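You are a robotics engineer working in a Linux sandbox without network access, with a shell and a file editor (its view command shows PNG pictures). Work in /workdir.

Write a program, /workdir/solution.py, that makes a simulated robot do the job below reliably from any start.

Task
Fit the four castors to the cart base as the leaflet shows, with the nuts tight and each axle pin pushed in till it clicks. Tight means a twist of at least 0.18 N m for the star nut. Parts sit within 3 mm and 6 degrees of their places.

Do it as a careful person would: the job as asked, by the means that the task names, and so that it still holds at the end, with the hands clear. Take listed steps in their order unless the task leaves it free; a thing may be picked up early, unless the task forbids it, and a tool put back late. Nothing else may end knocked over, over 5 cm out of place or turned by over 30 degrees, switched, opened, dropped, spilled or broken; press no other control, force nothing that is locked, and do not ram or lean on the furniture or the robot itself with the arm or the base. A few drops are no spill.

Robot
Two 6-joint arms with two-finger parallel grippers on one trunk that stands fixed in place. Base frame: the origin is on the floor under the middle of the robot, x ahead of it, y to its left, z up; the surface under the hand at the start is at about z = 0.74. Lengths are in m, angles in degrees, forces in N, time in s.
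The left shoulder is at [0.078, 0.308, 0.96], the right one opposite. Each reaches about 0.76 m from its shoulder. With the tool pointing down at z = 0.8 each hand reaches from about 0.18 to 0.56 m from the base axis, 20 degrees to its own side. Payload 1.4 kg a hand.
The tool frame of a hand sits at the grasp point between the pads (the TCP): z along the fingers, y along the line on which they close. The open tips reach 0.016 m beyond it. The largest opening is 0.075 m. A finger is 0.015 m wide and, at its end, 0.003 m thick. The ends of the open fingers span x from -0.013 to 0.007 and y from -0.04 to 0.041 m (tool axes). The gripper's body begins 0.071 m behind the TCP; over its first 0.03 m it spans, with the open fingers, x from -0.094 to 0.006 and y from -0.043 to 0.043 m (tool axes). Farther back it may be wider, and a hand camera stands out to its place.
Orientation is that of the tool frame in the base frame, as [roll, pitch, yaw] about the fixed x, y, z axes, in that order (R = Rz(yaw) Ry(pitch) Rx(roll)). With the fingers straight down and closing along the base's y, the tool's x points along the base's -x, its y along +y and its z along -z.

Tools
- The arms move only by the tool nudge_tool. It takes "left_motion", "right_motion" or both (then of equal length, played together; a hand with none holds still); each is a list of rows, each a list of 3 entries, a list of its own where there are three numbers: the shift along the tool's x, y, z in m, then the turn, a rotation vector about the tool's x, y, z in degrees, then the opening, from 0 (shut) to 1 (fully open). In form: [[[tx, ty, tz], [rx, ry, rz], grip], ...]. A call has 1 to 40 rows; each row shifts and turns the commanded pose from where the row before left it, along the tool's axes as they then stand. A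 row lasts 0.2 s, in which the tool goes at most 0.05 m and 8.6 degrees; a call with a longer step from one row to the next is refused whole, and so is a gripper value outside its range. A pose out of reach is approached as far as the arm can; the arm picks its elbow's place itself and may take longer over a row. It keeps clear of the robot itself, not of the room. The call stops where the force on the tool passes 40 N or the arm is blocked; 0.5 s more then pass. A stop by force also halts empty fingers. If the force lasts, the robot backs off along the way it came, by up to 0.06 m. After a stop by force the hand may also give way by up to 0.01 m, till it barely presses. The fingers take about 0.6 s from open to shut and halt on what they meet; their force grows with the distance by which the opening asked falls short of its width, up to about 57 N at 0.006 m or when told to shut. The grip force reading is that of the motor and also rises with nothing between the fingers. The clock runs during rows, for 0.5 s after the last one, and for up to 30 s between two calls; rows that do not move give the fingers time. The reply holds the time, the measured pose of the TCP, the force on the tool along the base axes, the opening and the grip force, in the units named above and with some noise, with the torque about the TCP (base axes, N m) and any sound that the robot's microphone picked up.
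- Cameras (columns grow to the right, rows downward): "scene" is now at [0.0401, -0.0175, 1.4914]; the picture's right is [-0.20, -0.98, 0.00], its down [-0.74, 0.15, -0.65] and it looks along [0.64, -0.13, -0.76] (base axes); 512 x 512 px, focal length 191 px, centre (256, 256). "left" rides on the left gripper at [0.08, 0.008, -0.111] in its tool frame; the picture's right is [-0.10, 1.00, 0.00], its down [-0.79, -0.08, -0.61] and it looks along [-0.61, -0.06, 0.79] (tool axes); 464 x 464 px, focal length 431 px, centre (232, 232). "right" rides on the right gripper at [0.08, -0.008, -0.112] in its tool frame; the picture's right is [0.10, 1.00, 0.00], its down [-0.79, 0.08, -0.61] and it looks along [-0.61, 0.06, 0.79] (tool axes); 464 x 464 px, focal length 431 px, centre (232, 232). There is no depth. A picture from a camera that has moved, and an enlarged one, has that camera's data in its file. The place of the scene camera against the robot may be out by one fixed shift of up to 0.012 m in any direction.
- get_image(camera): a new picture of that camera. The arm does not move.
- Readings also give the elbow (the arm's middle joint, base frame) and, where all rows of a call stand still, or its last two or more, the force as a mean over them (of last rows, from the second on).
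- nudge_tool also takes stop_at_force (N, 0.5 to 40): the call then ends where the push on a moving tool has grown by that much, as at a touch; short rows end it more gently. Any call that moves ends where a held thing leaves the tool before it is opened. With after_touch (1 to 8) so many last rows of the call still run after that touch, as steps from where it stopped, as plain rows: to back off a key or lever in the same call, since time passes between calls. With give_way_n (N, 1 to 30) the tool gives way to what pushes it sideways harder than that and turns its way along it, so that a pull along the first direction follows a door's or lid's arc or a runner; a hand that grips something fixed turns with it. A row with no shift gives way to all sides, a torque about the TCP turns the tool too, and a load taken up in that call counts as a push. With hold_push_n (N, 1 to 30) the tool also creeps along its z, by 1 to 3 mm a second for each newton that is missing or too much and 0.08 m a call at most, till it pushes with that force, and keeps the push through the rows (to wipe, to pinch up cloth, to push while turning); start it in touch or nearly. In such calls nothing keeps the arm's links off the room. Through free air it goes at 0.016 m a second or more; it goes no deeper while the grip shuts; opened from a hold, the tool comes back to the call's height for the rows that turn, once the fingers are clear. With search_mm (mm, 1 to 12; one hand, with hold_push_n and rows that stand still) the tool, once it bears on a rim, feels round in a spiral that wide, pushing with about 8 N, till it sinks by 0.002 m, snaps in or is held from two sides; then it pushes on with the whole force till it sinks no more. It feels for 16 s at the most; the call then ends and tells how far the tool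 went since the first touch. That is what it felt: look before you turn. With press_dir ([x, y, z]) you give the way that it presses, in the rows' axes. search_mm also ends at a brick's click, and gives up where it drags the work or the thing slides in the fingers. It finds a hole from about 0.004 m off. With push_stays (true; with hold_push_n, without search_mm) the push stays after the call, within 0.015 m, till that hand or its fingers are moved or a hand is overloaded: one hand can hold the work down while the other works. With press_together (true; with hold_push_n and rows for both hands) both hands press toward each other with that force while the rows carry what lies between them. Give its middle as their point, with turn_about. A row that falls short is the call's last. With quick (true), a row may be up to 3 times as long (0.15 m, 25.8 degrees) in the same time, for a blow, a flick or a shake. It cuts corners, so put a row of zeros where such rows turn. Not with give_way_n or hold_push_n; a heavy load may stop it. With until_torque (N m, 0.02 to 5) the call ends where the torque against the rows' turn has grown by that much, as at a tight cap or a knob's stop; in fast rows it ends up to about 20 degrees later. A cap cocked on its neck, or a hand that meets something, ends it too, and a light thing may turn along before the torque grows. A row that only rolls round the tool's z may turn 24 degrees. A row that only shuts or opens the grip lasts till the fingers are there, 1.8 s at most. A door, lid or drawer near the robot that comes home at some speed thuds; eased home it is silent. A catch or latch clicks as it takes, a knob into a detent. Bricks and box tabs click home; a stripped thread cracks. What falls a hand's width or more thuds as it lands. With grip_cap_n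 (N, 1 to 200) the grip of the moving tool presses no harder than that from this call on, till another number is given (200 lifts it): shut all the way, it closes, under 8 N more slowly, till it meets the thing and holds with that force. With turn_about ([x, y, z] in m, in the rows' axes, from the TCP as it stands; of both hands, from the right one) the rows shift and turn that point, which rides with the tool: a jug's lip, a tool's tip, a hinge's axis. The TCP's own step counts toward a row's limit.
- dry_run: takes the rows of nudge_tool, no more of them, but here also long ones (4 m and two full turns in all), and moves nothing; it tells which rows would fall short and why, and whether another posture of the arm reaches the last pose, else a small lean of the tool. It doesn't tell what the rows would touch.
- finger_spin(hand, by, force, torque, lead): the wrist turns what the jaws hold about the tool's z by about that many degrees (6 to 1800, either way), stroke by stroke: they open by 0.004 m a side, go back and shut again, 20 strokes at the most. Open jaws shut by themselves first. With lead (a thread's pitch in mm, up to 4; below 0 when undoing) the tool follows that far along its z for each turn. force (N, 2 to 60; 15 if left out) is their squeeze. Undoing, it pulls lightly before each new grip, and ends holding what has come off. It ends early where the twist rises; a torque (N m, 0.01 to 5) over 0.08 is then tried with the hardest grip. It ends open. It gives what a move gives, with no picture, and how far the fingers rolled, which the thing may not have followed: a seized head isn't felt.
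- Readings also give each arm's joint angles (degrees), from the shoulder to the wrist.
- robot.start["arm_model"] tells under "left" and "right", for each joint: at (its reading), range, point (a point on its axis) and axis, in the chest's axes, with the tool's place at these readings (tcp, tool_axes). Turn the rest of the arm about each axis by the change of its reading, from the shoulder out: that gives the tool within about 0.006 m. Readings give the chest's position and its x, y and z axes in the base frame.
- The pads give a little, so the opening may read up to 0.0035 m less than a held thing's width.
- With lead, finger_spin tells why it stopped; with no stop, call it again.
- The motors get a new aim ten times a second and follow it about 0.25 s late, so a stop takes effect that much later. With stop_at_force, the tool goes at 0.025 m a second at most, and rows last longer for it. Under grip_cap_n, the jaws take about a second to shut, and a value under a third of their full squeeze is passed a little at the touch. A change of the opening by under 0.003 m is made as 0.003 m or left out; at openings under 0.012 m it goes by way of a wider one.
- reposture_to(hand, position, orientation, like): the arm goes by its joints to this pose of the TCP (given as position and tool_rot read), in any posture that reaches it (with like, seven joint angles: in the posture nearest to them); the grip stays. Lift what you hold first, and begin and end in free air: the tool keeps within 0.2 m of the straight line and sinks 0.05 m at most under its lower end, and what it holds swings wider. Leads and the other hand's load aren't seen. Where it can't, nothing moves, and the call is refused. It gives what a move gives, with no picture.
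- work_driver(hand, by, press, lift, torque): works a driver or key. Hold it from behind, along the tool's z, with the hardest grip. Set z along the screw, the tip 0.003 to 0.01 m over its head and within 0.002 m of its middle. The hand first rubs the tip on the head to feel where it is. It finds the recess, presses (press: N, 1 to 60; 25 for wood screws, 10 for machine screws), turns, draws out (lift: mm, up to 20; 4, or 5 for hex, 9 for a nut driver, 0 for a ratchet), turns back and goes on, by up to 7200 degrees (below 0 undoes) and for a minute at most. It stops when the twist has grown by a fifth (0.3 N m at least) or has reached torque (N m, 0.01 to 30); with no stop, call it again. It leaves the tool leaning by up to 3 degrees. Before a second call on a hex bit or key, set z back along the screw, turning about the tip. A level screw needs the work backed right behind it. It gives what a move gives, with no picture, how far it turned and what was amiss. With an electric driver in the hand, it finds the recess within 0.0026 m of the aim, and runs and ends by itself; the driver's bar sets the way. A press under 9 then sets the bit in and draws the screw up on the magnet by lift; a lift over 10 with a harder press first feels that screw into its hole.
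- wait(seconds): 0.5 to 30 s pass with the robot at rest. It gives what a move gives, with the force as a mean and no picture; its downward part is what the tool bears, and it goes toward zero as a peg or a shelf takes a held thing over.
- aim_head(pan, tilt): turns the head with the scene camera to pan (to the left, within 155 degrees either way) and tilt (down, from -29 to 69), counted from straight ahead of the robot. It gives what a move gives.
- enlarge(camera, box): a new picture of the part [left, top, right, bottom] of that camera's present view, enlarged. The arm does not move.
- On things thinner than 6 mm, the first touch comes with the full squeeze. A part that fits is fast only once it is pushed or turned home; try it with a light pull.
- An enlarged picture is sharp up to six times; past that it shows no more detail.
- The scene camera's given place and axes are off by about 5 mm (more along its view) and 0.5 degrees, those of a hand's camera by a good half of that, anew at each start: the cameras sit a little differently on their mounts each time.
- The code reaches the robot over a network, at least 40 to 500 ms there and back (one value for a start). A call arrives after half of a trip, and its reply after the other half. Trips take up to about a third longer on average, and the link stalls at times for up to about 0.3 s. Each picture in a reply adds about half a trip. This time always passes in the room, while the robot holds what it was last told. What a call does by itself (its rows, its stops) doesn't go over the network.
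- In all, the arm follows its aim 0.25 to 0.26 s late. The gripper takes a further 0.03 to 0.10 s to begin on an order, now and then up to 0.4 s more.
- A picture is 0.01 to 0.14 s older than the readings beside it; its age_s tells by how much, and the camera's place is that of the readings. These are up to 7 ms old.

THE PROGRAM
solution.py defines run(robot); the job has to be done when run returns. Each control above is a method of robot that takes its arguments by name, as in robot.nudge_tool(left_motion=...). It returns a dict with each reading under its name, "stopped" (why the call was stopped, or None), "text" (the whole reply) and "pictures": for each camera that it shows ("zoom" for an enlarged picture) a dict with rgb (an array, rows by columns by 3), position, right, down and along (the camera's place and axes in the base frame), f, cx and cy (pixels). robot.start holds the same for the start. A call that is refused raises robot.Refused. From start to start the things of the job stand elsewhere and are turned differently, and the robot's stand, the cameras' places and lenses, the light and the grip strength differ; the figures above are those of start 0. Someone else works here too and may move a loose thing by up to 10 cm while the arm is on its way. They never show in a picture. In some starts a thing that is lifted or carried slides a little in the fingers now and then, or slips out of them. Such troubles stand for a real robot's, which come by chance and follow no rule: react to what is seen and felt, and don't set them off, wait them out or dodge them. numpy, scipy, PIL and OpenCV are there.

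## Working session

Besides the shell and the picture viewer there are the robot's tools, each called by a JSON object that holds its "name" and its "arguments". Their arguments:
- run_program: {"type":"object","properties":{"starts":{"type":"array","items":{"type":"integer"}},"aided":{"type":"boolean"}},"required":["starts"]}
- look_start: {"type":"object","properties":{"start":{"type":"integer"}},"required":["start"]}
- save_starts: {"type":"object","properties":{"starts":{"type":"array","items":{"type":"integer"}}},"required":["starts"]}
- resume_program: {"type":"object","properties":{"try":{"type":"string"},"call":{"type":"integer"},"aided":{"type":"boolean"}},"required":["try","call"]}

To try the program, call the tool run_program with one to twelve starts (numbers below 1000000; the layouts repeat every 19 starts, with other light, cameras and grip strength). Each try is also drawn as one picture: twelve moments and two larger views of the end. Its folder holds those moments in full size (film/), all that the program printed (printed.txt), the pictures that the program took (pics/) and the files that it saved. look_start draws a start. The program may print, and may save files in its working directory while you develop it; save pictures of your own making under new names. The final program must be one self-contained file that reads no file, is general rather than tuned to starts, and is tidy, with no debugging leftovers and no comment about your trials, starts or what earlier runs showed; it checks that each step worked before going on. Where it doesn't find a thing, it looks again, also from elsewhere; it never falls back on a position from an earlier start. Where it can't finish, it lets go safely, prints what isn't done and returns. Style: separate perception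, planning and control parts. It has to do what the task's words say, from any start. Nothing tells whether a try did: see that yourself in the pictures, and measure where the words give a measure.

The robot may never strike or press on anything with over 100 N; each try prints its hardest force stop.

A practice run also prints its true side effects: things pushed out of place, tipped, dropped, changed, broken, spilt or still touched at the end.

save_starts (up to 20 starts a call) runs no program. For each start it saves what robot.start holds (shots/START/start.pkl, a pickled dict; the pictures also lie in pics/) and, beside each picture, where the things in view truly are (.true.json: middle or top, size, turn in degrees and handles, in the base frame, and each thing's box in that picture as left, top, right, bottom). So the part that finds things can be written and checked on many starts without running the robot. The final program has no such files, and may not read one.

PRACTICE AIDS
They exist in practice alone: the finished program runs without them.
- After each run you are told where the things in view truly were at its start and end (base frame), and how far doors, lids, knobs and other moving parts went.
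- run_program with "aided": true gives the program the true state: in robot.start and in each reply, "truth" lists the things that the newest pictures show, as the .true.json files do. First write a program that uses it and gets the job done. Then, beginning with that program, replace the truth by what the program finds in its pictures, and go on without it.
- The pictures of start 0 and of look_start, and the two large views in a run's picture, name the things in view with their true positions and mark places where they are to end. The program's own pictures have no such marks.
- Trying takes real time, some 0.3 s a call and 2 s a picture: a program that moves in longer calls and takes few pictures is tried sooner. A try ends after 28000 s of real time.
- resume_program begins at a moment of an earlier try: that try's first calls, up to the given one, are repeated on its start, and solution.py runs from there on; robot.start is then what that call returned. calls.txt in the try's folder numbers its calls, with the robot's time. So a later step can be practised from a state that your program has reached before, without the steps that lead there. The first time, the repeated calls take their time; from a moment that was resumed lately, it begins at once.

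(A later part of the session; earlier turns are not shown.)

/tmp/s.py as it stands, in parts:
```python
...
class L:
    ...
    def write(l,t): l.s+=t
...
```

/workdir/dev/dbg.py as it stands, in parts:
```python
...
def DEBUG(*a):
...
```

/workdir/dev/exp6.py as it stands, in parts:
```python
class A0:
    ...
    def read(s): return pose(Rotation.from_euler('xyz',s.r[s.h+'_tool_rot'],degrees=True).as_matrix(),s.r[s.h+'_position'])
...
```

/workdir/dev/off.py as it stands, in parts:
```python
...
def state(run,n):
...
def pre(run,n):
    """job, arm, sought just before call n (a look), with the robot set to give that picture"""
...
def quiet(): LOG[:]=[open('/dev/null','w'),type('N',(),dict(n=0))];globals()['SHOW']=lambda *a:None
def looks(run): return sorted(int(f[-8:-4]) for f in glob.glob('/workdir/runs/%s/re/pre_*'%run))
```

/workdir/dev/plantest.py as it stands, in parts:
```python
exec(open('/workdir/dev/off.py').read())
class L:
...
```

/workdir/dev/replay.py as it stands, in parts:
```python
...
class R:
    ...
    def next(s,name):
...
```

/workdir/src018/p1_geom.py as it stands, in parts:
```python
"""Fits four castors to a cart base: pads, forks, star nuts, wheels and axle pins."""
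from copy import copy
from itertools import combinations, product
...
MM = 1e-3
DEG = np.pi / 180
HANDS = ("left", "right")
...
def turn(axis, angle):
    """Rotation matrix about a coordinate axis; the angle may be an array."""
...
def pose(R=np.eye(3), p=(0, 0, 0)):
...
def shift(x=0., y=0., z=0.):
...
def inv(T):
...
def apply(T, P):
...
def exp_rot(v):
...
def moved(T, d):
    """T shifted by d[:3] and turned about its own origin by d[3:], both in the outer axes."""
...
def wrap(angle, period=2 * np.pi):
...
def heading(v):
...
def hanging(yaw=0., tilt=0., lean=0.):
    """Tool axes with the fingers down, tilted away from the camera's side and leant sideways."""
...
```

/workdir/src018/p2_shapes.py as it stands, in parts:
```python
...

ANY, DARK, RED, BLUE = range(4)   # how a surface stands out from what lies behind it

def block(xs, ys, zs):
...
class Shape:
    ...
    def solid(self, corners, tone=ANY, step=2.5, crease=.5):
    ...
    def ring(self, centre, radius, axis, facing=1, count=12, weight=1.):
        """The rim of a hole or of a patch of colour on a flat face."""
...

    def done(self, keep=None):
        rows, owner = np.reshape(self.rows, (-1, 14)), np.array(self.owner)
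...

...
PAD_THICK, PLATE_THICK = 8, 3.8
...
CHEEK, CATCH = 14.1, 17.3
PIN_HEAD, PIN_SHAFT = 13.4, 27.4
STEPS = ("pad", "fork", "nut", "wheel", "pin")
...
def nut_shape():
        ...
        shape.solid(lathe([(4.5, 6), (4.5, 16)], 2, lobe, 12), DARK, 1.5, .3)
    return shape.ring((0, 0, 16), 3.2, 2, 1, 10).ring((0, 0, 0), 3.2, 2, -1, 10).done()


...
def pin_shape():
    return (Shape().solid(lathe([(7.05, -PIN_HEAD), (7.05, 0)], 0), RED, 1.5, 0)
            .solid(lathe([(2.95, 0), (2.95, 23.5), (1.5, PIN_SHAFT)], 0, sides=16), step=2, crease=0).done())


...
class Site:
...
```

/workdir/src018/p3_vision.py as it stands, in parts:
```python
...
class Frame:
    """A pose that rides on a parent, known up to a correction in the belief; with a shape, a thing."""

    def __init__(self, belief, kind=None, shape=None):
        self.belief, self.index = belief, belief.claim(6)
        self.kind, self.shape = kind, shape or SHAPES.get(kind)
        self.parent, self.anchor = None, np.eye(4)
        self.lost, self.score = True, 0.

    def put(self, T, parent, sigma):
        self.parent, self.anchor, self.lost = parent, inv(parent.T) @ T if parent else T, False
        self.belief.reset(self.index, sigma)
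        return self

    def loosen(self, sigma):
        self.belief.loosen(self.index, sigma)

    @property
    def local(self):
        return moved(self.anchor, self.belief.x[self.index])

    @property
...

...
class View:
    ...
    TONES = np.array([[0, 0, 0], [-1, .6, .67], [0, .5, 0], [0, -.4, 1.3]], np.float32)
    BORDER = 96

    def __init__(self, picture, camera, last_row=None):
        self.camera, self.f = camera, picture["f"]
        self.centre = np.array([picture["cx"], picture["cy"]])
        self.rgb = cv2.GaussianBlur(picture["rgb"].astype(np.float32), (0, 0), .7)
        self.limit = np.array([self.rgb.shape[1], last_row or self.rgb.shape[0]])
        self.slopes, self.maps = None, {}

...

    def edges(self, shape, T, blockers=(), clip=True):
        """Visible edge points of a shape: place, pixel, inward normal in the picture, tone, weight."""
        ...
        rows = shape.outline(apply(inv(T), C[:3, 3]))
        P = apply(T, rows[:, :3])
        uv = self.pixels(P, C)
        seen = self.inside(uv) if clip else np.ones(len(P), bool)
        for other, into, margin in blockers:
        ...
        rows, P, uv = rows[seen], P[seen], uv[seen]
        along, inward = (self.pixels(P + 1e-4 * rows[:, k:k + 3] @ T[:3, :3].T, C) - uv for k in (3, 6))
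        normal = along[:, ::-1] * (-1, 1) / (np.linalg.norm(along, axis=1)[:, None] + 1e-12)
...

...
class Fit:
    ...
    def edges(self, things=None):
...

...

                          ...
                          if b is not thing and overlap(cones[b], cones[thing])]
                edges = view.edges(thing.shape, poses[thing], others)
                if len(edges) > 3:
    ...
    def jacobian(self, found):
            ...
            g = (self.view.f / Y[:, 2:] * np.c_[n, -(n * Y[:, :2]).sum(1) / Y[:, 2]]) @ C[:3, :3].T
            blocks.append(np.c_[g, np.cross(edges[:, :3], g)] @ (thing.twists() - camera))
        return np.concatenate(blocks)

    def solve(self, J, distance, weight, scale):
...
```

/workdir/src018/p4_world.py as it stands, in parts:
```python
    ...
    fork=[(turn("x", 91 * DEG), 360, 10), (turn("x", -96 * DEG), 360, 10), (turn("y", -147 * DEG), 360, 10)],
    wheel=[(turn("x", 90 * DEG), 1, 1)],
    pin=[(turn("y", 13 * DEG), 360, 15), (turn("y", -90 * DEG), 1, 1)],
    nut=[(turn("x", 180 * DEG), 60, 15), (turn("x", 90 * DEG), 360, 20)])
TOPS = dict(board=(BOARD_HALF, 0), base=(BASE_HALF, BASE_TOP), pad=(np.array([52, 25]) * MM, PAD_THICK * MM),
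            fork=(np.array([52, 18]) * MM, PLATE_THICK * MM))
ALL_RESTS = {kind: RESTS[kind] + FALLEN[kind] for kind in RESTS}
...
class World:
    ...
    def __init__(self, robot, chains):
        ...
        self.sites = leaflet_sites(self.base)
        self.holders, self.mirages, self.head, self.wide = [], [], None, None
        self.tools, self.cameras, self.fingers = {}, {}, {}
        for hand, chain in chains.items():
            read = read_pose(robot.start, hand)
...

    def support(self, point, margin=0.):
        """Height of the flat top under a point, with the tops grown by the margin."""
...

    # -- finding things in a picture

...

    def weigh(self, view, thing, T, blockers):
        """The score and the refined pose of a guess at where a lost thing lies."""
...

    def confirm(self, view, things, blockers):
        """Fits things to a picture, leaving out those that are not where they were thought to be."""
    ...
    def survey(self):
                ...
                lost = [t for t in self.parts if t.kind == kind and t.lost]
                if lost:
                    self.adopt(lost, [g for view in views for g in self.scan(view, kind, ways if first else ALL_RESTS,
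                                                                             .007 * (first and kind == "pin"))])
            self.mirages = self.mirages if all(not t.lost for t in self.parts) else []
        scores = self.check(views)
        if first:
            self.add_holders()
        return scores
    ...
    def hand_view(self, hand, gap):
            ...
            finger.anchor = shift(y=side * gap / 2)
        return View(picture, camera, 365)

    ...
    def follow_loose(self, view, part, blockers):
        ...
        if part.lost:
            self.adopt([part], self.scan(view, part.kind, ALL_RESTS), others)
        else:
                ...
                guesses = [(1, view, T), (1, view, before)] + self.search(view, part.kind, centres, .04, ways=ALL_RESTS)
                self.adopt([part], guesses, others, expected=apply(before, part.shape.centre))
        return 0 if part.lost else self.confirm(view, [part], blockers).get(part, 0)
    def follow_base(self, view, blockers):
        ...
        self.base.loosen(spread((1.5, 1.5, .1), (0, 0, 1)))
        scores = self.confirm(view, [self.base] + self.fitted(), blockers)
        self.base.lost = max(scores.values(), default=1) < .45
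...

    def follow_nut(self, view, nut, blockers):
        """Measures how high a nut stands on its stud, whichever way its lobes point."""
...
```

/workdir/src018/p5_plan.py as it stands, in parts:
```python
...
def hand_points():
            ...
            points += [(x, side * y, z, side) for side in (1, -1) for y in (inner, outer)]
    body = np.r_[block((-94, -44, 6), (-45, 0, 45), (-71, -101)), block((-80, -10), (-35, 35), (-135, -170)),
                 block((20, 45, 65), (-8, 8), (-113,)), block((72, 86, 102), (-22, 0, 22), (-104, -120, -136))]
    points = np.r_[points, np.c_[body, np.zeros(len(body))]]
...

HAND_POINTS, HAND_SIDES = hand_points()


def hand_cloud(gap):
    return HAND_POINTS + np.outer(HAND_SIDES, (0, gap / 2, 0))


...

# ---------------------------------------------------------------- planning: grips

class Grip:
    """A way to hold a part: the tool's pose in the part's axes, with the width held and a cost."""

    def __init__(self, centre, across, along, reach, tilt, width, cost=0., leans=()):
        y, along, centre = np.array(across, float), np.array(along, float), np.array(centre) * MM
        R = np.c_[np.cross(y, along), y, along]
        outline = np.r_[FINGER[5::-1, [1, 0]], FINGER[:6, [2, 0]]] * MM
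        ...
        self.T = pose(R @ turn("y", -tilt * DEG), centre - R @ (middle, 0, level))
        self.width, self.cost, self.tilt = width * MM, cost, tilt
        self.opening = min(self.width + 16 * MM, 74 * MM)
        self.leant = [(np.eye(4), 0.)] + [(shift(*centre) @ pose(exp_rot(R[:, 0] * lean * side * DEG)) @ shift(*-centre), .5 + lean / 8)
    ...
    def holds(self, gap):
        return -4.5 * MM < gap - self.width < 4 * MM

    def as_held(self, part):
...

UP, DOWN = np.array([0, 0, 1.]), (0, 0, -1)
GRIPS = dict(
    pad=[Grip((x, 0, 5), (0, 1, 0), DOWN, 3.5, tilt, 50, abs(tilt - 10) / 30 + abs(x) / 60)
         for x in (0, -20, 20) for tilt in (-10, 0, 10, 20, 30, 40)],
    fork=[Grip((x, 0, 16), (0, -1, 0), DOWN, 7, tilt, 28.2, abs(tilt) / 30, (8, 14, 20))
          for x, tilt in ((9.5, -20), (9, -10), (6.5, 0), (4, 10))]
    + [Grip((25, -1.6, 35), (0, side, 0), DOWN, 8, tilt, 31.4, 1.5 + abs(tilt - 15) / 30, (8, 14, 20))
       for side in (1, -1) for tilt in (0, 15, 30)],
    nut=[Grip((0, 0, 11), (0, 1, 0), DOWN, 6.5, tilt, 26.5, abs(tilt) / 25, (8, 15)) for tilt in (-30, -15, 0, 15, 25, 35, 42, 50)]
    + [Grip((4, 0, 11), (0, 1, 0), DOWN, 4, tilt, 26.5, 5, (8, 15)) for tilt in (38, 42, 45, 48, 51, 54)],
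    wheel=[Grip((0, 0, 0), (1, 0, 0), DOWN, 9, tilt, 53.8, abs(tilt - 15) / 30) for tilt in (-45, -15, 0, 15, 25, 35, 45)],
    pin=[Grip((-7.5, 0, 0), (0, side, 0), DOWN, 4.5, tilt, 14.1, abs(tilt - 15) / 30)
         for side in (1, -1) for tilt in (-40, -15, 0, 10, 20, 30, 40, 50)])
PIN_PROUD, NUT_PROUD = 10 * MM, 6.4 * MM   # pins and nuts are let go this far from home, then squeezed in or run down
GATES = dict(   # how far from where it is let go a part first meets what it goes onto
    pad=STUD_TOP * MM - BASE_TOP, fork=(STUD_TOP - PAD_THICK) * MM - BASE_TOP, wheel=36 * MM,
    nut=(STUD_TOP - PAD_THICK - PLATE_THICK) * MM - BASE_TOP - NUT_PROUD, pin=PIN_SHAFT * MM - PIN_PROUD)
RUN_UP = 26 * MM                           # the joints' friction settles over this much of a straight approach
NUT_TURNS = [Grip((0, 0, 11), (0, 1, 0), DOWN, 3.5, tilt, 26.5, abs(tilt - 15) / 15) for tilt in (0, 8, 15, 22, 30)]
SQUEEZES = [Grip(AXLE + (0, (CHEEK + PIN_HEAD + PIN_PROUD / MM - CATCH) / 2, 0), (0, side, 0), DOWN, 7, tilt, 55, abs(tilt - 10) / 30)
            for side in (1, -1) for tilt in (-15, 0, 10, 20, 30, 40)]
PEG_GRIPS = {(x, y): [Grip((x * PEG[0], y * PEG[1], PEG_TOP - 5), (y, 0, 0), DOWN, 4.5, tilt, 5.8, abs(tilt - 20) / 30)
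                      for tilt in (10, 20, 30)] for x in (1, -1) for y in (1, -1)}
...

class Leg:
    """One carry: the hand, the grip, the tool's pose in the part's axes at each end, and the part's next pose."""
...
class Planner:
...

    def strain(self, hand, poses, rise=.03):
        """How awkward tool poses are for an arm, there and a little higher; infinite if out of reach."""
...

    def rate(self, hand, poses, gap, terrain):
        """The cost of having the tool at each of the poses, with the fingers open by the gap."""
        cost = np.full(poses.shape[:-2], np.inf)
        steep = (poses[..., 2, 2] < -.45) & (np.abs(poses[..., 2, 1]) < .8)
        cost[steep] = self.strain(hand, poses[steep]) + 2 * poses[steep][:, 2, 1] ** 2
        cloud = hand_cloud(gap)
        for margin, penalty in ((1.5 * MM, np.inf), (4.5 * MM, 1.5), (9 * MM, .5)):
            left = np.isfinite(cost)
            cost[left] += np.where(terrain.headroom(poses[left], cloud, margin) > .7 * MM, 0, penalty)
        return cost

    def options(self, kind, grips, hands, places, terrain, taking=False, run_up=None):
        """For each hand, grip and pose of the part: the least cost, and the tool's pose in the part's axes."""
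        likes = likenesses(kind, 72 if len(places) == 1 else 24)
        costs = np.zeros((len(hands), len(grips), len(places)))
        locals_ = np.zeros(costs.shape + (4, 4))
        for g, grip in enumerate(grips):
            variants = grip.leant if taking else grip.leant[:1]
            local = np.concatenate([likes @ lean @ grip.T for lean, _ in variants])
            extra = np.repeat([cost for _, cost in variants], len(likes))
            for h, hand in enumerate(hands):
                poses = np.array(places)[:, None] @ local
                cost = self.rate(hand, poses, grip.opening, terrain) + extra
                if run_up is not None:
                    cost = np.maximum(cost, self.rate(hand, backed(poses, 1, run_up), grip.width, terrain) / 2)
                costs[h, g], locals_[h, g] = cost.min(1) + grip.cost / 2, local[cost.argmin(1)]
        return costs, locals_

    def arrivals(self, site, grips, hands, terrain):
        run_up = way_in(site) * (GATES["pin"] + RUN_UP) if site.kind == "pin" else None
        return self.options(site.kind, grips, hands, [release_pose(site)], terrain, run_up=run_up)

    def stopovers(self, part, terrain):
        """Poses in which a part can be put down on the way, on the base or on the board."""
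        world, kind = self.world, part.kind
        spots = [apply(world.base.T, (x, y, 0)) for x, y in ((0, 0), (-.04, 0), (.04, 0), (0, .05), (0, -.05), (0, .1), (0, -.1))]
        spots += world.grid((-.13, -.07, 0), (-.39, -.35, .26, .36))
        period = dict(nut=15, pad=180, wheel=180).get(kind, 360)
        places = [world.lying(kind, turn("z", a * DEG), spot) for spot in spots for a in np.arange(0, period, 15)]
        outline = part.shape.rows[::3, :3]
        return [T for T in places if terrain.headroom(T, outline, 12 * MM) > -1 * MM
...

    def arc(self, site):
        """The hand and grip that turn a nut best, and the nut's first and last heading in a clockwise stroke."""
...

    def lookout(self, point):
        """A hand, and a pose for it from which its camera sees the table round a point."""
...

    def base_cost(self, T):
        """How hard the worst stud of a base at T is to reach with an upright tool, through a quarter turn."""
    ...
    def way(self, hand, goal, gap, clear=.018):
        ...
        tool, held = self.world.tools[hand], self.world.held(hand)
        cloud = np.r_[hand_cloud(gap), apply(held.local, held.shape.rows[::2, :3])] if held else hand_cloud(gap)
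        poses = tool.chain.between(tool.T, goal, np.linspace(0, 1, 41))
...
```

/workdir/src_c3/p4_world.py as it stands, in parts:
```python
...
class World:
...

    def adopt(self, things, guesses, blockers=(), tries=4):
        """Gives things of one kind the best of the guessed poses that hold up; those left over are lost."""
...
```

```bash
cd /workdir && cat /tmp/re1.txt /tmp/re2.txt | grep cpu; cat > /tmp/a.py <<'E'
exec(open('/workdir/dev/off.py').read());quiet()
from collections import defaultdict
for run in sys.argv[1:]:
  res=defaultdict(list)
  for n in looks(run)[::2]:
    J,arm,s=pre(run,n);W=J.world
    if arm is None or W.base.lost: continue
    v=W.hand_view(arm.hand,arm.gap);bl=W.standing()+W.holders+W.fingers[arm.hand]+[h for h in [W.held(arm.hand)] if h]
    sc=W.confirm(v,W.standing(),bl)
    for p,x in sc.items():
        if x<.5 or p.kind=='board' or p.kind=='nut' and p.parent is not W.board: continue
        if len(Fit(v,[p],bl).edges().get(p,[]))<.5*len(v.edges(p.shape,p.T,clip=False)) and p.kind!='base': continue
        save=(p.parent,p.anchor,W.belief.x.copy(),W.belief.P.copy())
        T=p.T;ray=p.middle-v.camera.T[:3,3];d=np.linalg.norm(ray);ray/=d
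        if p.kind=='base': continue
        p.put(T,v.camera,spread(10,.3));s2,U=W.try_fit(v,p,bl)
        p.parent,p.anchor,W.belief.x[:],W.belief.P[:]=save
        res[p.kind+('' if p.parent is W.board else '_fit')+arm.hand[0]].append((apply(U,p.shape.centre)-apply(T,p.shape.centre))@ray/d*100)
  print(run,' '.join('%s %+.2f±%.2f(%d)'%(k,np.median(a),np.std(a),len(a)) for k,a in sorted(res.items()) if len(a)>2),flush=True)
E
python3 /tmp/a.py 018_start2 018_start14
```

```text
cpu 391
cpu 361
018_start2 fork_fitl -0.12±0.24(12) fork_fitr +0.16±0.27(18) forkl +0.10±0.39(16) nutl +0.90±0.43(15) nutr -0.15±0.59(7) pad_fitl +0.38±0.37(15) pad_fitr -0.08±0.11(5) padl +0.07±0.14(5) pinl +0.39±0.56(9) pinr +0.83±0.57(12) wheel_fitr -0.00±0.25(11) wheell -0.02±0.56(16) wheelr -0.20±0.17(6)
018_start14 fork_fitl -0.05±0.29(5) fork_fitr +0.14±0.32(19) forkl -0.05±0.18(8) forkr +0.22±0.48(3) nutl +0.31±0.29(5) nutr -0.12±0.81(5) pad_fitl +0.23±0.31(16) pad_fitr +0.25±0.16(4) padl +0.12±0.17(7) pinl +0.29±0.47(5) pinr +0.83±1.39(17) wheel_fitr +0.05±0.27(5) wheell -0.19±0.44(15) wheelr -0.20±0.38(15)
```

```bash
cd /workdir
python3 - <<'E'
import re
def sub(f,a,b,n=1):
    s=open(f).read();assert s.count(a)>=1,(f,a);assert n==0 or s.count(a)==n,(f,a,s.count(a));open(f,'w').write(s.replace(a,b))
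f='src/p2_shapes.py'
sub(f,'ANY, DARK, RED, BLUE = range(4)   # how','ANY, DARK, RED, BLUE, GLOSSY = range(5)   # how')
sub(f,'''    def done(self, keep=None):''','''    def glossy_top(self):
        """Marks the rim of the top face, which is black from afar but may shine from near by."""
        for row in self.rows:
            row[12] = GLOSSY if max(row[8], row[11]) > .9 else row[12]
        return self

    def done(self, keep=None):''')
sub(f,'return shape.ring((0, 0, 16), 3.2','return shape.glossy_top().ring((0, 0, 16), 3.2')
sub(f,'PIN_HEAD, PIN_SHAFT = 13.4, 27.4','PIN_HEAD, PIN_SHAFT = 13.3, 27.2')
sub(f,'[(7.05, -PIN_HEAD), (7.05, 0)]','[(7, -PIN_HEAD), (7, 0)]')
sub(f,'(2.95, 0), (2.95, 23.5)','(2.93, 0), (2.93, 23.3)')
f='src/p3_vision.py'
sub(f,'''    """A pose that rides on a parent, known up to a correction in the belief; with a shape, a thing."""

    def __init__(self, belief, kind=None, shape=None):
        self.belief, self.index = belief, belief.claim(6)
        self.kind, self.shape = kind, shape or SHAPES.get(kind)
        self.parent, self.anchor = None, np.eye(4)
        self.lost, self.score = True, 0.

    def put(self, T, parent, sigma):
        self.parent, self.anchor, self.lost = parent, inv(parent.T) @ T if parent else T, False
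        self.belief.reset(self.index, sigma)
        return self
''','''    """A pose that rides on a parent, known up to a correction in the belief; with a shape, a thing."""
    SWELL = dict(pin=.008, nut=.006, wheel=.003, fork=.002)   # how much larger or smaller light may make a thing look

    def __init__(self, belief, kind=None, shape=None):
        self.belief, self.index, self.swell = belief, belief.claim(6), belief.claim(1)
        self.kind, self.shape = kind, shape or SHAPES.get(kind)
        self.parent, self.anchor, self.cache = None, np.eye(4), (None, None)
        self.lost, self.sighted, self.score = True, False, 0.

    def put(self, T, parent, sigma):
        self.parent, self.anchor = parent, inv(parent.T) @ T if parent else T
        self.lost = self.sighted = False
        self.belief.reset(self.index, sigma)
        self.belief.reset(self.swell, self.SWELL.get(self.kind, 0))
        return self
''')
sub(f,'''        return moved(self.anchor, self.belief.x[self.index])
''','''        change = self.belief.x[self.index]
        key = change.tobytes() + self.anchor.tobytes()
        if self.cache[0] != key:
            self.cache = key, moved(self.anchor, change)
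        return self.cache[1]
''')
sub(f,'''    def __init__(self, picture, camera, last_row=None):
        self.camera, self.f = camera, picture["f"]''','''    HAND_ROWS = 365   # a hand camera sees only the gripper below this row

    def __init__(self, picture, camera, near=False):
        self.camera, self.f, self.near = camera, picture["f"], near''')
sub(f,'''    BORDER = 96

''','''    BORDER = 96
''')
sub(f,'last_row or self.rgb.shape[0]','self.HAND_ROWS if near else self.rgb.shape[0]')
sub(f,'def edges(self, shape, T, blockers=(), clip=True):','def edges(self, shape, T, blockers=(), clip=True, swell=0.):')
sub(f,'''        P = apply(T, rows[:, :3])
        uv = self.pixels(P, C)
''','''        rows[rows[:, 9] == GLOSSY, 9] = ANY if self.near else DARK
        P = apply(T, rows[:, :3])
        uv = self.pixels(P + swell * (P - apply(T, shape.centre)), C)
''')
sub(f,'''        along, inward = (self.pixels(P + 1e-4 * rows[:, k:k + 3] @ T[:3, :3].T, C) - uv for k in (3, 6))''','''        along, inward = (self.pixels(P + 1e-4 * rows[:, k:k + 3] @ T[:3, :3].T, C) - self.pixels(P, C) for k in (3, 6))''')
sub(f,'edges = view.edges(thing.shape, poses[thing], others)','edges = view.edges(thing.shape, poses[thing], others, swell=self.belief.x[thing.swell])')
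sub(f,'''(thing.twists() - camera))
''','''(thing.twists() - camera))
            blocks[-1][:, thing.swell[0]] = (g * (edges[:, :3] - thing.middle)).sum(1)
''')
E
cat /tmp/re1.txt /tmp/re2.txt | grep cpu
```

```text
cpu 391
cpu 361
cpu 375
```

```bash
cd /workdir && for r in 1 2 7 14 16; do echo "== $r"; grep -E "route fork|gripped fork|held fork|placed fork|TROUBLE" runs/018_start$r/log.txt | awk '/route fork/{if($(NF>0?6:0)+0>=0){l=$0; split($0,a,"start "); split(a[2],b," "); s=b[1]; g=b[4]" "b[6]" t"b[7]; if (s>0) cur=s" "g}} /gripped fork/{if(cur+0>1) printf "%s [%s] gap %s; ", $1,cur,$5; hard=(cur+0>1)} /held fork/{if(hard){sub(/.*grip/,"");gsub(/ +/," ");printf "%s; ",$0};hard=0}END{print ""}' | cut -c1-600; done
```

```text
== 1
[401] [1.6 left 8 t15] gap 31.6;  [-0.57 -0.32 -2.31 0.09 -0.11 -0.32]; [432] [4.1 left 8 t15] gap 33.0;  [ 0.7 -3.37 3.29 -0.63 0.39 -2.79]; 
== 2
[517] [3.6 left 3 t10] gap 2.3; [532] [4.4 left 3 t10] gap 0.0; [548] [6.6 left 9 t30] gap 31.8;  [ 0.47 -3.65 1.96 4.59 0.45 -0.74]; 
== 7
[1645] [3.4 left 2 t0] gap 27.5;  [-1.37 -0.08 -3.12 0.26 0.07 -0.06]; 
== 14
[501] [3.5 left 2 t0] gap 27.6;  [ 0.57 0.14 -1.89 -0.41 -0. -0.59]; 
== 16
[600] [3.2 left 8 t15] gap 31.6;  [-2.45 -0.07 -3.87 -0.52 0.22 0.51]; [632] [3.2 left 8 t15] gap 27.3;  [ 1.02 -0.04 -0.71 0.24 0.31 0.06]; [671] [3.1 left 2 t0] gap 27.6;  [-1.37 0. -2.69 0.17 0.07 -0.46]; 
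```

```bash
cd /workdir && cat > dev/ed.py <<'E'
def sub(f,a,b,n=1):
    f='/workdir/src/'+[x for x in __import__('os').listdir('/workdir/src') if x.startswith(f)][0]
    s=open(f).read();assert s.count(a)>=1,(f,a);assert n==0 or s.count(a)==n,(f,a,s.count(a));open(f,'w').write(s.replace(a,b))
def cut(f,a,z,b):
    "replace from the start of a up to (not including) z"
    f='/workdir/src/'+[x for x in __import__('os').listdir('/workdir/src') if x.startswith(f)][0]
    s=open(f).read();assert s.count(a)==1,(f,a,s.count(a));i=s.index(a);j=s.index(z,i+1) if z else len(s);open(f,'w').write(s[:i]+b+s[j:])
E
python3 - <<'E'
exec(open('/workdir/dev/ed.py').read())
f='p4'
sub(f,'''    wheel=[(turn("x", 90 * DEG), 1, 1)],
    pin=[(turn("y", 13 * DEG), 360, 15), (turn("y", -90 * DEG), 1, 1)],''','''    wheel=[(turn("x", 90 * DEG), 1, 1), (turn("x", 70 * DEG), 360, 30), (turn("x", 30 * DEG), 360, 20)],
    pin=[(turn("y", -90 * DEG), 1, 1)],''')
sub(f,'''            fork=(np.array([52, 18]) * MM, PLATE_THICK * MM))''','''            fork=(np.array([52, 18]) * MM, PLATE_THICK * MM), rest=(np.array([20, 7]) * MM, 7 * MM))''')
sub(f,'''        self.holders, self.mirages, self.head, self.wide = [], [], None, None
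        self.tools, self.cameras, self.fingers = {}, {}, {}''','''        self.holders, self.mirages, self.head, self.wide = [], [], None, None
        self.tools, self.cameras, self.fingers = {}, {}, {}
        self.preview = View(robot.start["pictures"][HANDS[0]], Frame(self.belief), near=True)''')
cut(f,'    def support(self, point','    # -- finding things','''    def support(self, points):
        """Height of the flat top under each point."""
        if self.board.lost:
            return np.full(np.shape(points)[:-1], TABLE_Z)
        height = self.board.T[2, 3] - BOARD_THICK
        tops = [self.board] + [h for h in self.holders if h.kind in TOPS]
        for thing in tops if self.base.lost else tops + [self.base] + self.fitted("pad", "fork"):
            (half, top), T = TOPS[thing.kind], thing.T
            over = (np.abs((points - T[:3, 3]) @ T[:3, :2]) < half).all(-1)
            height = np.maximum(height, over * (T[2, 3] + top))
        return height

    def lying(self, kind, R, point, floor=None):
        """The pose of a thing with these axes whose middle is over the point and which touches what is under it."""
        shape = SHAPES[kind]
        floor = self.support(point) if floor is None else floor
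        T = pose(R, point - R @ shape.centre)
        T[..., 2, 3] = floor - (R[..., 2, :] @ shape.corners.T).min(-1)
        return T

    def is_level(self, thing, T):
        """Whether a thing at T lies squarely on what is under it."""
        axis = "xyz".index(SYMMETRY[thing.kind][1] or "z")
        lowest = apply(T, thing.shape.corners)[:, 2].min() - self.support(apply(T, thing.shape.centre))
        return abs(lowest) < 1.5 * MM and abs(wrap(np.arccos(np.clip(T[2, axis], -1, 1)), 90 * DEG)) < 1.5 * DEG

    def lay(self, thing, T, mm=3., deg=5., propped=False):
        """Believes that a loose thing lies at T, with its height and tilt in doubt unless it lies level."""
        if thing is self.board:
            return thing.put(T, None, spread((20, 20, 1), (.05, .05, 2)))
        height, tilt = (3, 7) if thing is not self.base and (propped or not self.is_level(thing, T)) else (.3, .3)
        return thing.put(T, self.board, spread((mm, mm, height), (tilt, tilt, deg)))

    def lose(self, part):
        """Gives a part up for lost, remembering where it was last."""
        self.lay(part, part.T).lost = True

    def vacant(self, thing, T):
        """Whether a thing could lie at T: not in another part, on the leaflet or where none turned out to be."""
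        middle, size = apply(T, thing.shape.centre), np.ptp(thing.shape.corners, axis=0)
        if thing is self.board:
            return True
        x, y, _ = apply(inv(self.board.T), middle)
        if x > LEAFLET_X and abs(y) < LEAFLET_HALF or not (-.215 < x < .34 and abs(y) < WALL):
            return False
        if sum(kind == thing.kind and np.linalg.norm((middle - point)[:2]) < .015 for kind, point in self.mirages) > 1:
            return False
        for other in self.standing():
            apart = np.linalg.norm((other.middle - middle)[:2])
            if other in self.parts and other is not thing and apart < .08:
                depth = max(solid.depth(apply(inv(other.T), middle)[None])[0] for solid in other.shape.solids)
                if depth > -.35 * size.min() or other.kind == thing.kind and apart < .8 * size[:2].min():
                    return False
        return True

    def share_in_sight(self, hand, T, thing):
        """How much of a thing's outline the hand's camera would see with the tool at T."""
        self.preview.camera.anchor = T @ self.cameras[hand].local
        seen = Fit(self.preview, [thing], self.standing() + self.holders).edges().get(thing, ())
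        return len(seen) / len(self.preview.edges(thing.shape, thing.T, clip=False))

''')
cut(f,'    def weigh(self','    def confirm','''    def weigh(self, view, thing, T, blockers, propped=False):
        """The score and the refined pose of a guess at where a lost thing lies."""
        score, T = self.try_fit(view, self.lay(thing, T, propped=propped), blockers, 0 if thing in self.parts else 12)
        thing.lost = True
        if thing.kind == "nut":
            black = view.darkness(thing.shape.solids[0], T, [b for b in blockers if b in self.parts])
            score *= min(1, .7 + black if view.near else .3 + 1.2 * black)
        return score - .04 * propped, T

    def adopt(self, things, guesses, blockers=(), tries=4):
        """Gives things of one kind the best of the guessed poses that hold up; those left over are lost.

        A pose counts for less the farther it is from where one of them was last."""
        probe, spots = things[0], []
        apart = .6 * np.sort(np.ptp(probe.shape.corners, axis=0))[1]
        last = {thing: thing.T for thing in things if thing.parent}

        def away(T, thing):
            return np.linalg.norm((apply(T, probe.shape.centre) - apply(last.get(thing, T), probe.shape.centre))[:2])

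        def merit(trial):
            distance = min(away(trial[-1], thing) for thing in things)
            return trial[0] - .1 * (distance > apart) - .1 * (distance > .13)

        for thing in things:
            thing.lost = True
        blockers = self.standing() + list(blockers)
        for _, view, T in sorted(guesses, key=merit, reverse=True):
            middle = apply(T, probe.shape.centre)
            spot = next((s for s in spots if np.linalg.norm(middle - s[0]) < apart), None)
            if (len(spot[2]) < tries if spot else len(spots) < len(things) + 6) and self.vacant(probe, T):
                if not spot:
                    spots.append((middle, view, []))
                (spot or spots[-1])[2].append(self.weigh(view, probe, T, blockers))
        spots.sort(key=lambda s: -max(map(merit, s[2])))
        for _, view, tried in spots[:len(things) + 2] if probe in self.parts else []:
            score, T = max(tried, key=merit)
            if .2 < score < SURE + .1:
                closer = self.search(view, probe.kind, [apply(T, probe.shape.centre)], apart, ways=ALL_RESTS)
                tried += [self.weigh(view, probe, U, blockers) for _, _, U in closer[:30]]
                tried += [self.weigh(view, probe, U, blockers, True) for _, U in sorted(tried, key=merit)[-5:]]
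        waiting = list(things)
        for score, T in sorted((t for spot in spots for t in spot[2]), key=merit, reverse=True):
            allowed = score if not spots[0][1].near and score - merit((score, T)) < .15 else merit((score, T)) + .1 * (not spots[0][1].near)
            if waiting and allowed > CLEAR[probe.kind] + .05 and self.vacant(waiting[0], T):
                thing = min(waiting, key=lambda t: away(T, t))
                self.lay(thing, T).score = score
                waiting.remove(thing)
        if probe in waiting and probe in last:
            self.lay(probe, last[probe]).lost = True
        DEBUG("adopt", probe.kind, len(things), len(waiting), np.array([max(t[0] for t in s[2]) for s in spots]))

''')
# simpler acceptance: the head camera is allowed one step of distance for free
sub(f,'''            allowed = score if not spots[0][1].near and score - merit((score, T)) < .15 else merit((score, T)) + .1 * (not spots[0][1].near)
            if waiting and allowed > CLEAR[probe.kind] + .05 and self.vacant(waiting[0], T):''','''            if waiting and min(score, merit((score, T)) + leeway) > CLEAR[probe.kind] + .05 and self.vacant(waiting[0], T):''')
sub(f,'def adopt(self, things, guesses, blockers=(), tries=4):','def adopt(self, things, guesses, blockers=(), leeway=.1, tries=4):')
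sub(f,'is from where one of them was last."""','is from where one of them was last, beyond the leeway."""')
cut(f,'''                if lost:
                    self.adopt(lost, [g''','        scores = self.check(views)\n        if first','''                if lost:
                    lift = .007 * (first and kind == "pin")
                    guesses = [g for view in views for g in self.scan(view, kind, ways if first else ALL_RESTS, lift)]
                    guesses += [(1, view, t.T) for t in lost for view in views if t.parent and view.inside(view.pixels(t.middle), 25)]
                    self.adopt(lost, guesses)
            self.mirages = self.mirages if all(not t.lost for t in self.parts) else []
''')
sub(f,'return View(picture, camera, 365)','return View(picture, camera, near=True)')
sub(f,'''            self.adopt([part], self.scan(view, part.kind, ALL_RESTS), others)''','''            self.adopt([part], self.scan(view, part.kind, ALL_RESTS), others, .05)''')
sub(f,'''self.adopt([part], guesses, others, expected=apply(before, part.shape.centre))''','''self.adopt([part], guesses, others, 0)''')
cut(f,'''        scores = self.confirm(view, [self.base] + self.fitted(), blockers)''','    def follow_nut','''        things = [self.base] + self.fitted()
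        in_sight = sum(edges[:, 8].sum() for edges in Fit(view, things, blockers).edges().values()) > 60
        scores = self.confirm(view, things, blockers)
        self.base.lost = in_sight and all(score < CLEAR[thing.kind] + .05 for thing, score in scores.items())
        return scores

''')
E
```

```text
(no output)
```

```bash
cd /workdir && python3 - <<'E'
exec(open('/workdir/dev/ed.py').read())
sub('p4','''        if probe in waiting and probe in last:
            self.lay(probe, last[probe]).lost = True
''','''        if probe in waiting:
            probe.put(last.get(probe, np.eye(4)), self.board if probe in last else None, 0).lost = True
''')
f='p5'
sub(f,'''block((-80, -10), (-35, 35), (-135, -170)),
                 block((20, 45, 65), (-8, 8), (-113,)), block((72, 86, 102), (-22, 0, 22), (-104, -120, -136))]''','''block((-80, -10), (-35, 35), (-135, -170)),
                 block((20, 35, 50, 65), (-8, 8), (-113,))]''')
sub(f,'''HAND_POINTS, HAND_SIDES = hand_points()


def hand_cloud(gap):
    return HAND_POINTS + np.outer(HAND_SIDES, (0, gap / 2, 0))
''','''HAND_POINTS, HAND_SIDES = hand_points()
CAMERA_POINTS = block((-12, 0, 12), (-12, 12), (-24, -12, 0)) * MM   # the housing, in the camera's axes
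''')
sub(f,'''    def __init__(self, centre, across, along, reach, tilt, width, cost=0., leans=()):
        y, along, centre = np.array(across, float), np.array(along, float), np.array(centre) * MM
        R = np.c_[np.cross(y, along), y, along]''','''    def __init__(self, centre, across, reach, tilt, width, cost=0., leans=(), spare=16):
        y, centre = np.array(across, float), np.array(centre) * MM
        R = np.c_[np.cross(UP, y), y, -UP]''')
sub(f,'''        self.width, self.cost, self.tilt = width * MM, cost, tilt
        self.opening = min(self.width + 16 * MM, 74 * MM)''','''        self.width, self.cost, self.tilt = width * MM, cost, tilt
        self.opening, self.gaps = min(width + spare, 74) * MM, (width + np.array([-4.5, 2 if width > 20 else .5])) * MM''')
sub(f,'''        return -4.5 * MM < gap - self.width < 4 * MM
''','''        return self.gaps[0] < gap < self.gaps[1]
''')
sub(f,'''# ---------------------------------------------------------------- planning: grips
''','''# ---------------------------------------------------------------- planning: grips

UP = np.array([0, 0, 1.])

''')
cut(f,'UP, DOWN = np.array','PIN_PROUD, NUT_PROUD','''GRIPS = dict(
    pad=[Grip((x, 0, 5), (0, 1, 0), 3.5, tilt, 50, abs(tilt - 10) / 30 + abs(x) / 60)
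         for x in (0, -20, 20) for tilt in (-10, 0, 10, 20, 30, 40)],
    fork=[Grip((x, 0, 16), (0, -1, 0), 7, tilt, 28.2, abs(tilt) / 30, (8, 14, 20) if tilt <= 0 else (), 19)
          for x, tilt in ((9.5, -20), (9, -10), (6.5, 0), (4, 10))]
    + [Grip((25, -1.6, 35), (0, side, 0), 8, tilt, 31.4, 1.5 + abs(tilt - 15) / 30, (8, 14, 20))
       for side in (1, -1) for tilt in (0, 15, 30)],
    nut=[Grip((0, 0, 11), (0, 1, 0), 6.5, tilt, 26.5, abs(tilt) / 25, (8, 15)) for tilt in (-30, -15, 0, 15, 25, 35, 42, 50)],
    wheel=[Grip((0, 0, 0), (1, 0, 0), 9, tilt, 53.8, abs(tilt - 15) / 30) for tilt in (-45, -15, 0, 15, 25, 35, 45)],
    pin=[Grip((-7.3, 0, 0), (0, side, 0), 3.7, tilt, 14, abs(tilt - 10) / 30)
         for side in (1, -1) for tilt in (-40, -15, 0, 10, 20, 30, 40, 50)])
PINCHES = dict(   # where a part can be pinched however it lies: place, axis, width and the opening to come with
    pad=[((0, 0, 4), 1, 50, 70), ((0, 0, 4), 2, 8, 36)],
    fork=[((25, -1.6, 35), 1, 31.4, 54), ((-30, 0, 2), 1, 36, 54), ((-30, 0, 2), 2, 3.8, 30)],
    nut=[((0, 0, 11), 1, 26.5, 42), ((0, 0, 8), 2, 16, 42)],
    wheel=[((0, 0, 0), 0, 53.8, 74), ((0, 0, 0), 1, 20, 60)],
    pin=[((-7, 0, 0), 1, 14, 32)])
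''')
sub(f,'(0, 1, 0), DOWN, 3.5, tilt, 26.5','(0, 1, 0), 3.5, tilt, 26.5')
sub(f,'(y, 0, 0), DOWN, 4.5','(y, 0, 0), 4.5')
sub(f,'''SQUEEZES = [Grip(AXLE + (0, (CHEEK + PIN_HEAD + PIN_PROUD / MM - CATCH) / 2, 0), (0, side, 0), DOWN, 7, tilt, 55, abs(tilt - 10) / 30)''',
'''SQUEEZES = [Grip(AXLE + (0, (CHEEK + PIN_HEAD + PIN_PROUD / MM - CATCH) / 2, 0), (0, side, 0), 7, tilt, 57, abs(tilt - 10) / 30)''')
cut(f,'class Leg:','    def strain','''class Pick:
    """How a part is taken up: the hand, the grip, and the tool's pose in the part's axes before and after it closes."""

    def __init__(self, hand, grip, before, after):
        self.hand, self.grip, self.before, self.after = hand, grip, before, after


class Drop:
    """Where a held part goes next, with the tool's pose in its axes there; final if that is its site."""

    def __init__(self, goal, tool, final=False):
        self.goal, self.tool, self.final = goal, tool, final

    def tool_pose(self, part, place):
        """The tool's pose at which the held part is at a place, as near to the planned pose as may be."""
        return nearest_like(part.kind, place, place @ self.tool @ part.local) @ inv(part.local)


class Planner:
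    CARRY = 6.   # the cost of one more carry

    def __init__(self, world):
        self.world, self.failures = world, Counter()

    def cloud(self, hand, gap):
        """Points on a hand and its camera, in the tool's axes."""
        return np.r_[HAND_POINTS + np.outer(HAND_SIDES, (0, gap / 2, 0)), apply(self.world.cameras[hand].local, CAMERA_POINTS)]

''')
sub('p1','from copy import copy','from collections import Counter\nfrom copy import copy')
cut(f,'    def rate(self','    def arc(self','''    def rate(self, hand, poses, gap, terrain):
        """The cost of having the tool at each of the poses, with the fingers open by the gap."""
        cost = np.full(poses.shape[:-2], np.inf)
        steep = (poses[..., 2, 2] < -.45) & (np.abs(poses[..., 2, 1]) < .8)
        cost[steep] = self.strain(hand, poses[steep]) + 2 * poses[steep][:, 2, 1] ** 2
        cloud = self.cloud(hand, gap)
        for margin, penalty in ((1.5 * MM, np.inf), (4.5 * MM, 1.5), (9 * MM, .5)):
            left = np.isfinite(cost)
            cost[left] += np.where(terrain.headroom(poses[left], cloud, margin) > .7 * MM, 0, penalty)
        return cost

    def options(self, kind, grips, hands, places, terrain, extra=lambda *_: 0):
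        """For each hand, grip and pose of the part: the least cost, and the tool's pose in the part's axes."""
        likes = likenesses(kind, 72 if len(places) == 1 else 24)
        costs = np.zeros((len(hands), len(grips), len(places)))
        tools = np.zeros(costs.shape + (4, 4))
        for (h, hand), (g, grip) in product(enumerate(hands), enumerate(grips)):
            poses = np.array(places)[:, None] @ likes @ grip.T
            cost = self.rate(hand, poses, grip.opening, terrain) + extra(hand, grip, poses)
            costs[h, g], tools[h, g] = cost.min(1) + grip.cost / 2, likes[cost.argmin(1)] @ grip.T
        return costs, tools

    def arrivals(self, site, grips, hands, terrain):
        def extra(hand, grip, poses):
            if site.kind == "pin":
                return self.rate(hand, backed(poses, GATES["pin"] + RUN_UP, way_in(site)), grip.width, terrain) / 3
            return np.where(poses[..., 2, 2] < -.8, 0, self.CARRY)

        return self.options(site.kind, grips, hands, [release_pose(site)], terrain, extra)

    def free_places(self, part, axes, terrain):
        """Poses with the given axes in which a part can be put down, on the base or on the board."""
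        world = self.world
        spots = [apply(world.base.T, (x, y, 0)) for x, y in ((0, 0), (-.04, 0), (.04, 0), (0, .05), (0, -.05), (0, .1), (0, -.1))]
        spots += world.grid((-.13, -.07, 0), (-.39, -.35, .26, .36))
        places = np.concatenate([world.lying(part.kind, axes, spot) for spot in spots])
        places = places[np.ptp(world.support(apply(places, part.shape.corners[::2])), axis=1) < MM]
        return places[terrain.headroom(places, part.shape.rows[::3, :3], 12 * MM) > -1.5 * MM]

    def onward(self, stops, site, terrain):
        """The cost of getting a part from each of the stopovers to a site."""
        between = self.options(site.kind, GRIPS[site.kind], HANDS, stops, terrain)[0]
        end = self.arrivals(site, GRIPS[site.kind], HANDS, terrain)[0]
        to_go = np.full(len(stops), np.inf)
        for _ in range(3):
            rest = np.minimum(end, (between + to_go).min(2, keepdims=True))
            to_go = self.CARRY + (between + rest).min((0, 1))
        return to_go

    def carries(self, part, site, grips, hands, terrain, so_far=0., direct=True):
        """For each hand, grip and place to leave a part, its site first: the cost to the site, the tool's pose; and the places."""
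        places = [release_pose(site)]
        costs, tools = self.arrivals(site, grips, hands, terrain)
        costs = costs + so_far + (0 if direct else np.inf)
        if costs.min() > self.CARRY:
            period = dict(nut=15, pad=180, wheel=180).get(part.kind, 360)
            stops = list(self.free_places(part, turn("z", np.arange(0, period, 15) * DEG), terrain))
            if stops:
                here, there = self.options(part.kind, grips, hands, stops, terrain)
                costs = np.concatenate([costs, so_far + here + self.onward(stops, site, terrain)], 2)
                places, tools = places + stops, np.concatenate([tools, there], 2)
        return costs, tools, places

    def pick(self, part, site, without=()):
        """How to take up a part for the cheapest way to a site; None if there is none."""
        terrain, grips, likes = Terrain(self.world, [part, *without]), GRIPS[part.kind], likenesses(part.kind, 72)
        costs, picks = np.zeros((len(HANDS), len(grips), 1)), {}
        for (h, hand), (g, grip) in product(enumerate(HANDS), enumerate(grips)):
            tools = np.array([likes @ lean @ grip.T for lean, _ in grip.leant])
            cost = self.rate(hand, part.T @ tools, grip.opening, terrain) + [[extra] for _, extra in grip.leant]
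            at = np.unravel_index(cost.argmin(), cost.shape)
            costs[h, g] = cost[at] + grip.cost / 2 + self.failures[part, grip]
            picks[h, g] = Pick(hand, grip, tools[at], likes[at[1]] @ grip.T)
        if costs.min() < 2 * self.CARRY:
            total = self.carries(part, site, grips, HANDS, terrain, costs)[0]
            if np.isfinite(total.min()):
                h, g, n = np.unravel_index(total.argmin(), total.shape)
                DEBUG("pick", part.kind, part.middle, site.corner, "start %.1f total %.1f" % (costs[h, g, 0], total.min()), HANDS[h], "grip", g, grips[g].tilt, n)
                return picks[h, g]

    def grab(self, part, without=()):
        """How to take up a part anyhow, so that it can be laid down better; None if it is out of reach."""
        terrain, best = Terrain(self.world, without), (np.inf, None)
        spins = pose(turn("z", np.arange(72) * 5 * DEG))
        for pinch, tilt, reach, short in product(PINCHES[part.kind], range(-30, 55, 6), (4, 6.5), (0, 4)):
            centre, axis, width, opening = pinch
            grip = Grip((-short, 0, 0), (0, 1, 0), reach, tilt, width, 0, (7, 14), opening - width)
            about, axes = shift(*apply(part.T, np.array(centre) * MM)), (part.T @ likenesses(part.kind, 72))[:, :3, axis]
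            poses = np.array([about @ spins @ lean @ grip.T for lean, _ in grip.leant])
            along = poses[..., :3, 1] @ axes.T
            askew = np.arccos(np.abs(along).max(-1).clip(max=1)) / DEG
            for hand in HANDS:
                cost = np.full(askew.shape, np.inf)
                cost[askew < 32] = self.rate(hand, poses[askew < 32], grip.opening, terrain)
                cost += (askew / 12) ** 2 + abs(tilt - 10) / 15 + short / 4 + (6.5 - reach) / 3 + self.failures[part, pinch, tilt // 12]
                at = np.unravel_index(cost.argmin(), cost.shape)
                if cost[at] < best[0]:
                    k = np.abs(along[at]).argmax()
                    squared = about @ pose(exp_rot(np.cross(axes[k] * np.sign(along[at][k]), poses[at][:3, 1]))) @ inv(about) @ part.T
                    grip.gaps, grip.key = np.array([.6 * width, opening - 6]) * MM, (pinch, tilt // 12)
                    best = cost[at], Pick(hand, grip, inv(part.T) @ poses[at], inv(squared) @ poses[at]), askew[at], at[0], reach, short
        DEBUG("grab", part.kind, part.middle, "%.1f" % best[0], best[1] and (best[1].hand, best[1].grip.tilt, best[1].grip.width), np.array(best[2:]))
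        return best[1]

    def drop(self, part, site, hand, grip, direct):
        """The next place of a held part on its cheapest way to a site; None if there is none."""
        costs, tools, places = self.carries(part, site, [grip.as_held(part)], [hand], Terrain(self.world), direct=direct)
        n = costs.argmin()
        DEBUG("drop", part.kind, "%.1f" % costs.min(), n, places[n][:2, 3])
        return Drop(places[n], tools[0, 0, n], n == 0) if np.isfinite(costs.min()) else None

    def unload(self, part, hand, grip):
        """A free place for a held part, in a pose in which it stays put and is as near upright as may be."""
        terrain, likes = Terrain(self.world), likenesses(part.kind, 72)[:, :3, :3]
        tools = hanging(np.arange(0, 360, 30)[:, None] * DEG, np.arange(-48, 55, 6) * DEG).reshape(-1, 3, 3)
        places = self.free_places(part, tools @ part.local[:3, :3], terrain)
        stable = [R for R, _, _ in ALL_RESTS[part.kind] if part.kind != "wheel" or R[2, 1] in (0, 1)]
        off = [np.arccos((places[:, 2, :3] @ (R @ likes)[:, 2].T).max(1).clip(-1, 1)) / DEG for R in stable]
        cost = self.rate(hand, places @ inv(part.local), grip.opening, terrain) + np.min(off, 0) / 4 + off[0] / 30
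        if not np.isfinite(cost).any():
            raise Trouble("there is no place to put the %s down" % part.kind)
        DEBUG("unload %.1f" % cost.min(), places[cost.argmin()][:3, 3], np.array(off)[:, cost.argmin()])
        return Drop(places[cost.argmin()], inv(part.local))

    def blocker(self, part):
        """How to take up a loose neighbour without which a part could be taken: the neighbour and the pick, or None."""
        loose = [p for p in self.world.loose() if p is not part and np.linalg.norm(p.middle - part.middle) < .22]
        loose.sort(key=lambda p: np.linalg.norm(p.middle - part.middle))
        for group in [g for count in (1, 2) for g in combinations(loose[:4], count)] + [loose]:
            if self.grab(part, group):
                return next(((p, pick) for p in sorted(group, key=lambda p: p.middle[0]) for pick in [self.grab(p)] if pick), None)

''')
sub(f,'''hand_cloud(gap), apply(held.local, held.shape.rows[::2, :3])] if held else hand_cloud(gap)''','''self.cloud(hand, gap), apply(held.local, held.shape.rows[::2, :3])] if held else self.cloud(hand, gap)''')
cut(f,'    def lookout(self','    def base_cost','''    def vantage(self, point, part=None, distances=(.18, .22, .26, .3, .34, .38)):
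        """A hand, and a pose for it from which its camera has a clear view of a point or of a part there."""
        world, terrain, choices = self.world, Terrain(self.world), []
        for hand, aside, tilt in product(HANDS, (0, -25, 25, -50, 50), (-15, 0, 15, 28)):
            mount = world.cameras[hand].local
            R = hanging(heading(point - world.tools[hand].chain.root) + aside * DEG, tilt * DEG)
            sight = R @ mount[:3, :3] @ (0, -.2, 1)
            poses = pose(R, point - np.outer(distances, sight) - R @ mount[:3, 3])
            cost = self.rate(hand, backed(poses, -.02, UP), .07, terrain) + 20 * np.array(distances) + abs(aside) / 50 + abs(tilt) / 30
            choices.append((cost.min(), hand, poses[cost.argmin()]))
        choices = [c for c in sorted(choices, key=lambda c: c[0])[:10] if np.isfinite(c[0])]
        if not choices:
            raise Trouble("no hand can look there")
        return min(choices, key=lambda c: c[0] - (8 * world.share_in_sight(*c[1:], part) if part else 0))[1:]

''')
sub(f,'self.failures[part, grip]','self.failures[part, grip.key]')
sub(f,'''        self.width, self.cost, self.tilt = width * MM, cost, tilt
''','''        self.width, self.cost, self.tilt, self.key = width * MM, cost, tilt, (width, tilt // 12)
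''')
sub(f,'self.failures[part, pinch, tilt // 12]','self.failures[part, grip.key]')
sub(f,'grip.gaps, grip.key = np.array([.6 * width, opening - 6]) * MM, (pinch, tilt // 12)','grip.gaps = np.array([.6 * width, opening - 6]) * MM')
sub(f,'''for pinch, tilt, reach, short in product(PINCHES[part.kind], range(-30, 55, 6), (4, 6.5), (0, 4)):
            centre, axis, width, opening = pinch
''','''for (centre, axis, width, opening), tilt, reach, short in product(PINCHES[part.kind], range(-30, 55, 6), (4, 6.5), (0, 4)):
''')
E
grep -n "hand_cloud\|DOWN\|lookout\|\.route\|margin" src/*.py | grep -v "^src/p[23]" | cut -c1-170
```

```text
src/p5_plan.py:50:    def headroom(self, poses, points, margin):
src/p5_plan.py:51:        """For each pose, the least height of the points over anything within the margin beside them."""
src/p5_plan.py:52:        reach = int(round(margin / self.CELL))
src/p5_plan.py:184:        for margin, penalty in ((1.5 * MM, np.inf), (4.5 * MM, 1.5), (9 * MM, .5)):
src/p5_plan.py:186:            cost[left] += np.where(terrain.headroom(poses[left], cloud, margin) > .7 * MM, 0, penalty)
src/p7_job.py:68:            hand, goal = self.planner.lookout(point)
src/p7_job.py:179:            leg = planner.route(part, site)
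src/p7_job.py:186:            leg, sweep = blocker and planner.route(blocker, None), planner.sweep(part, gap)
src/p7_job.py:229:        leg = seen and part.kind == site.kind and self.planner.route(part, site, (arm.hand, arm.grip.as_held(part)))
src/p7_job.py:233:            leg = self.planner.route(part, None, (arm.hand, arm.grip.as_held(part)))
```

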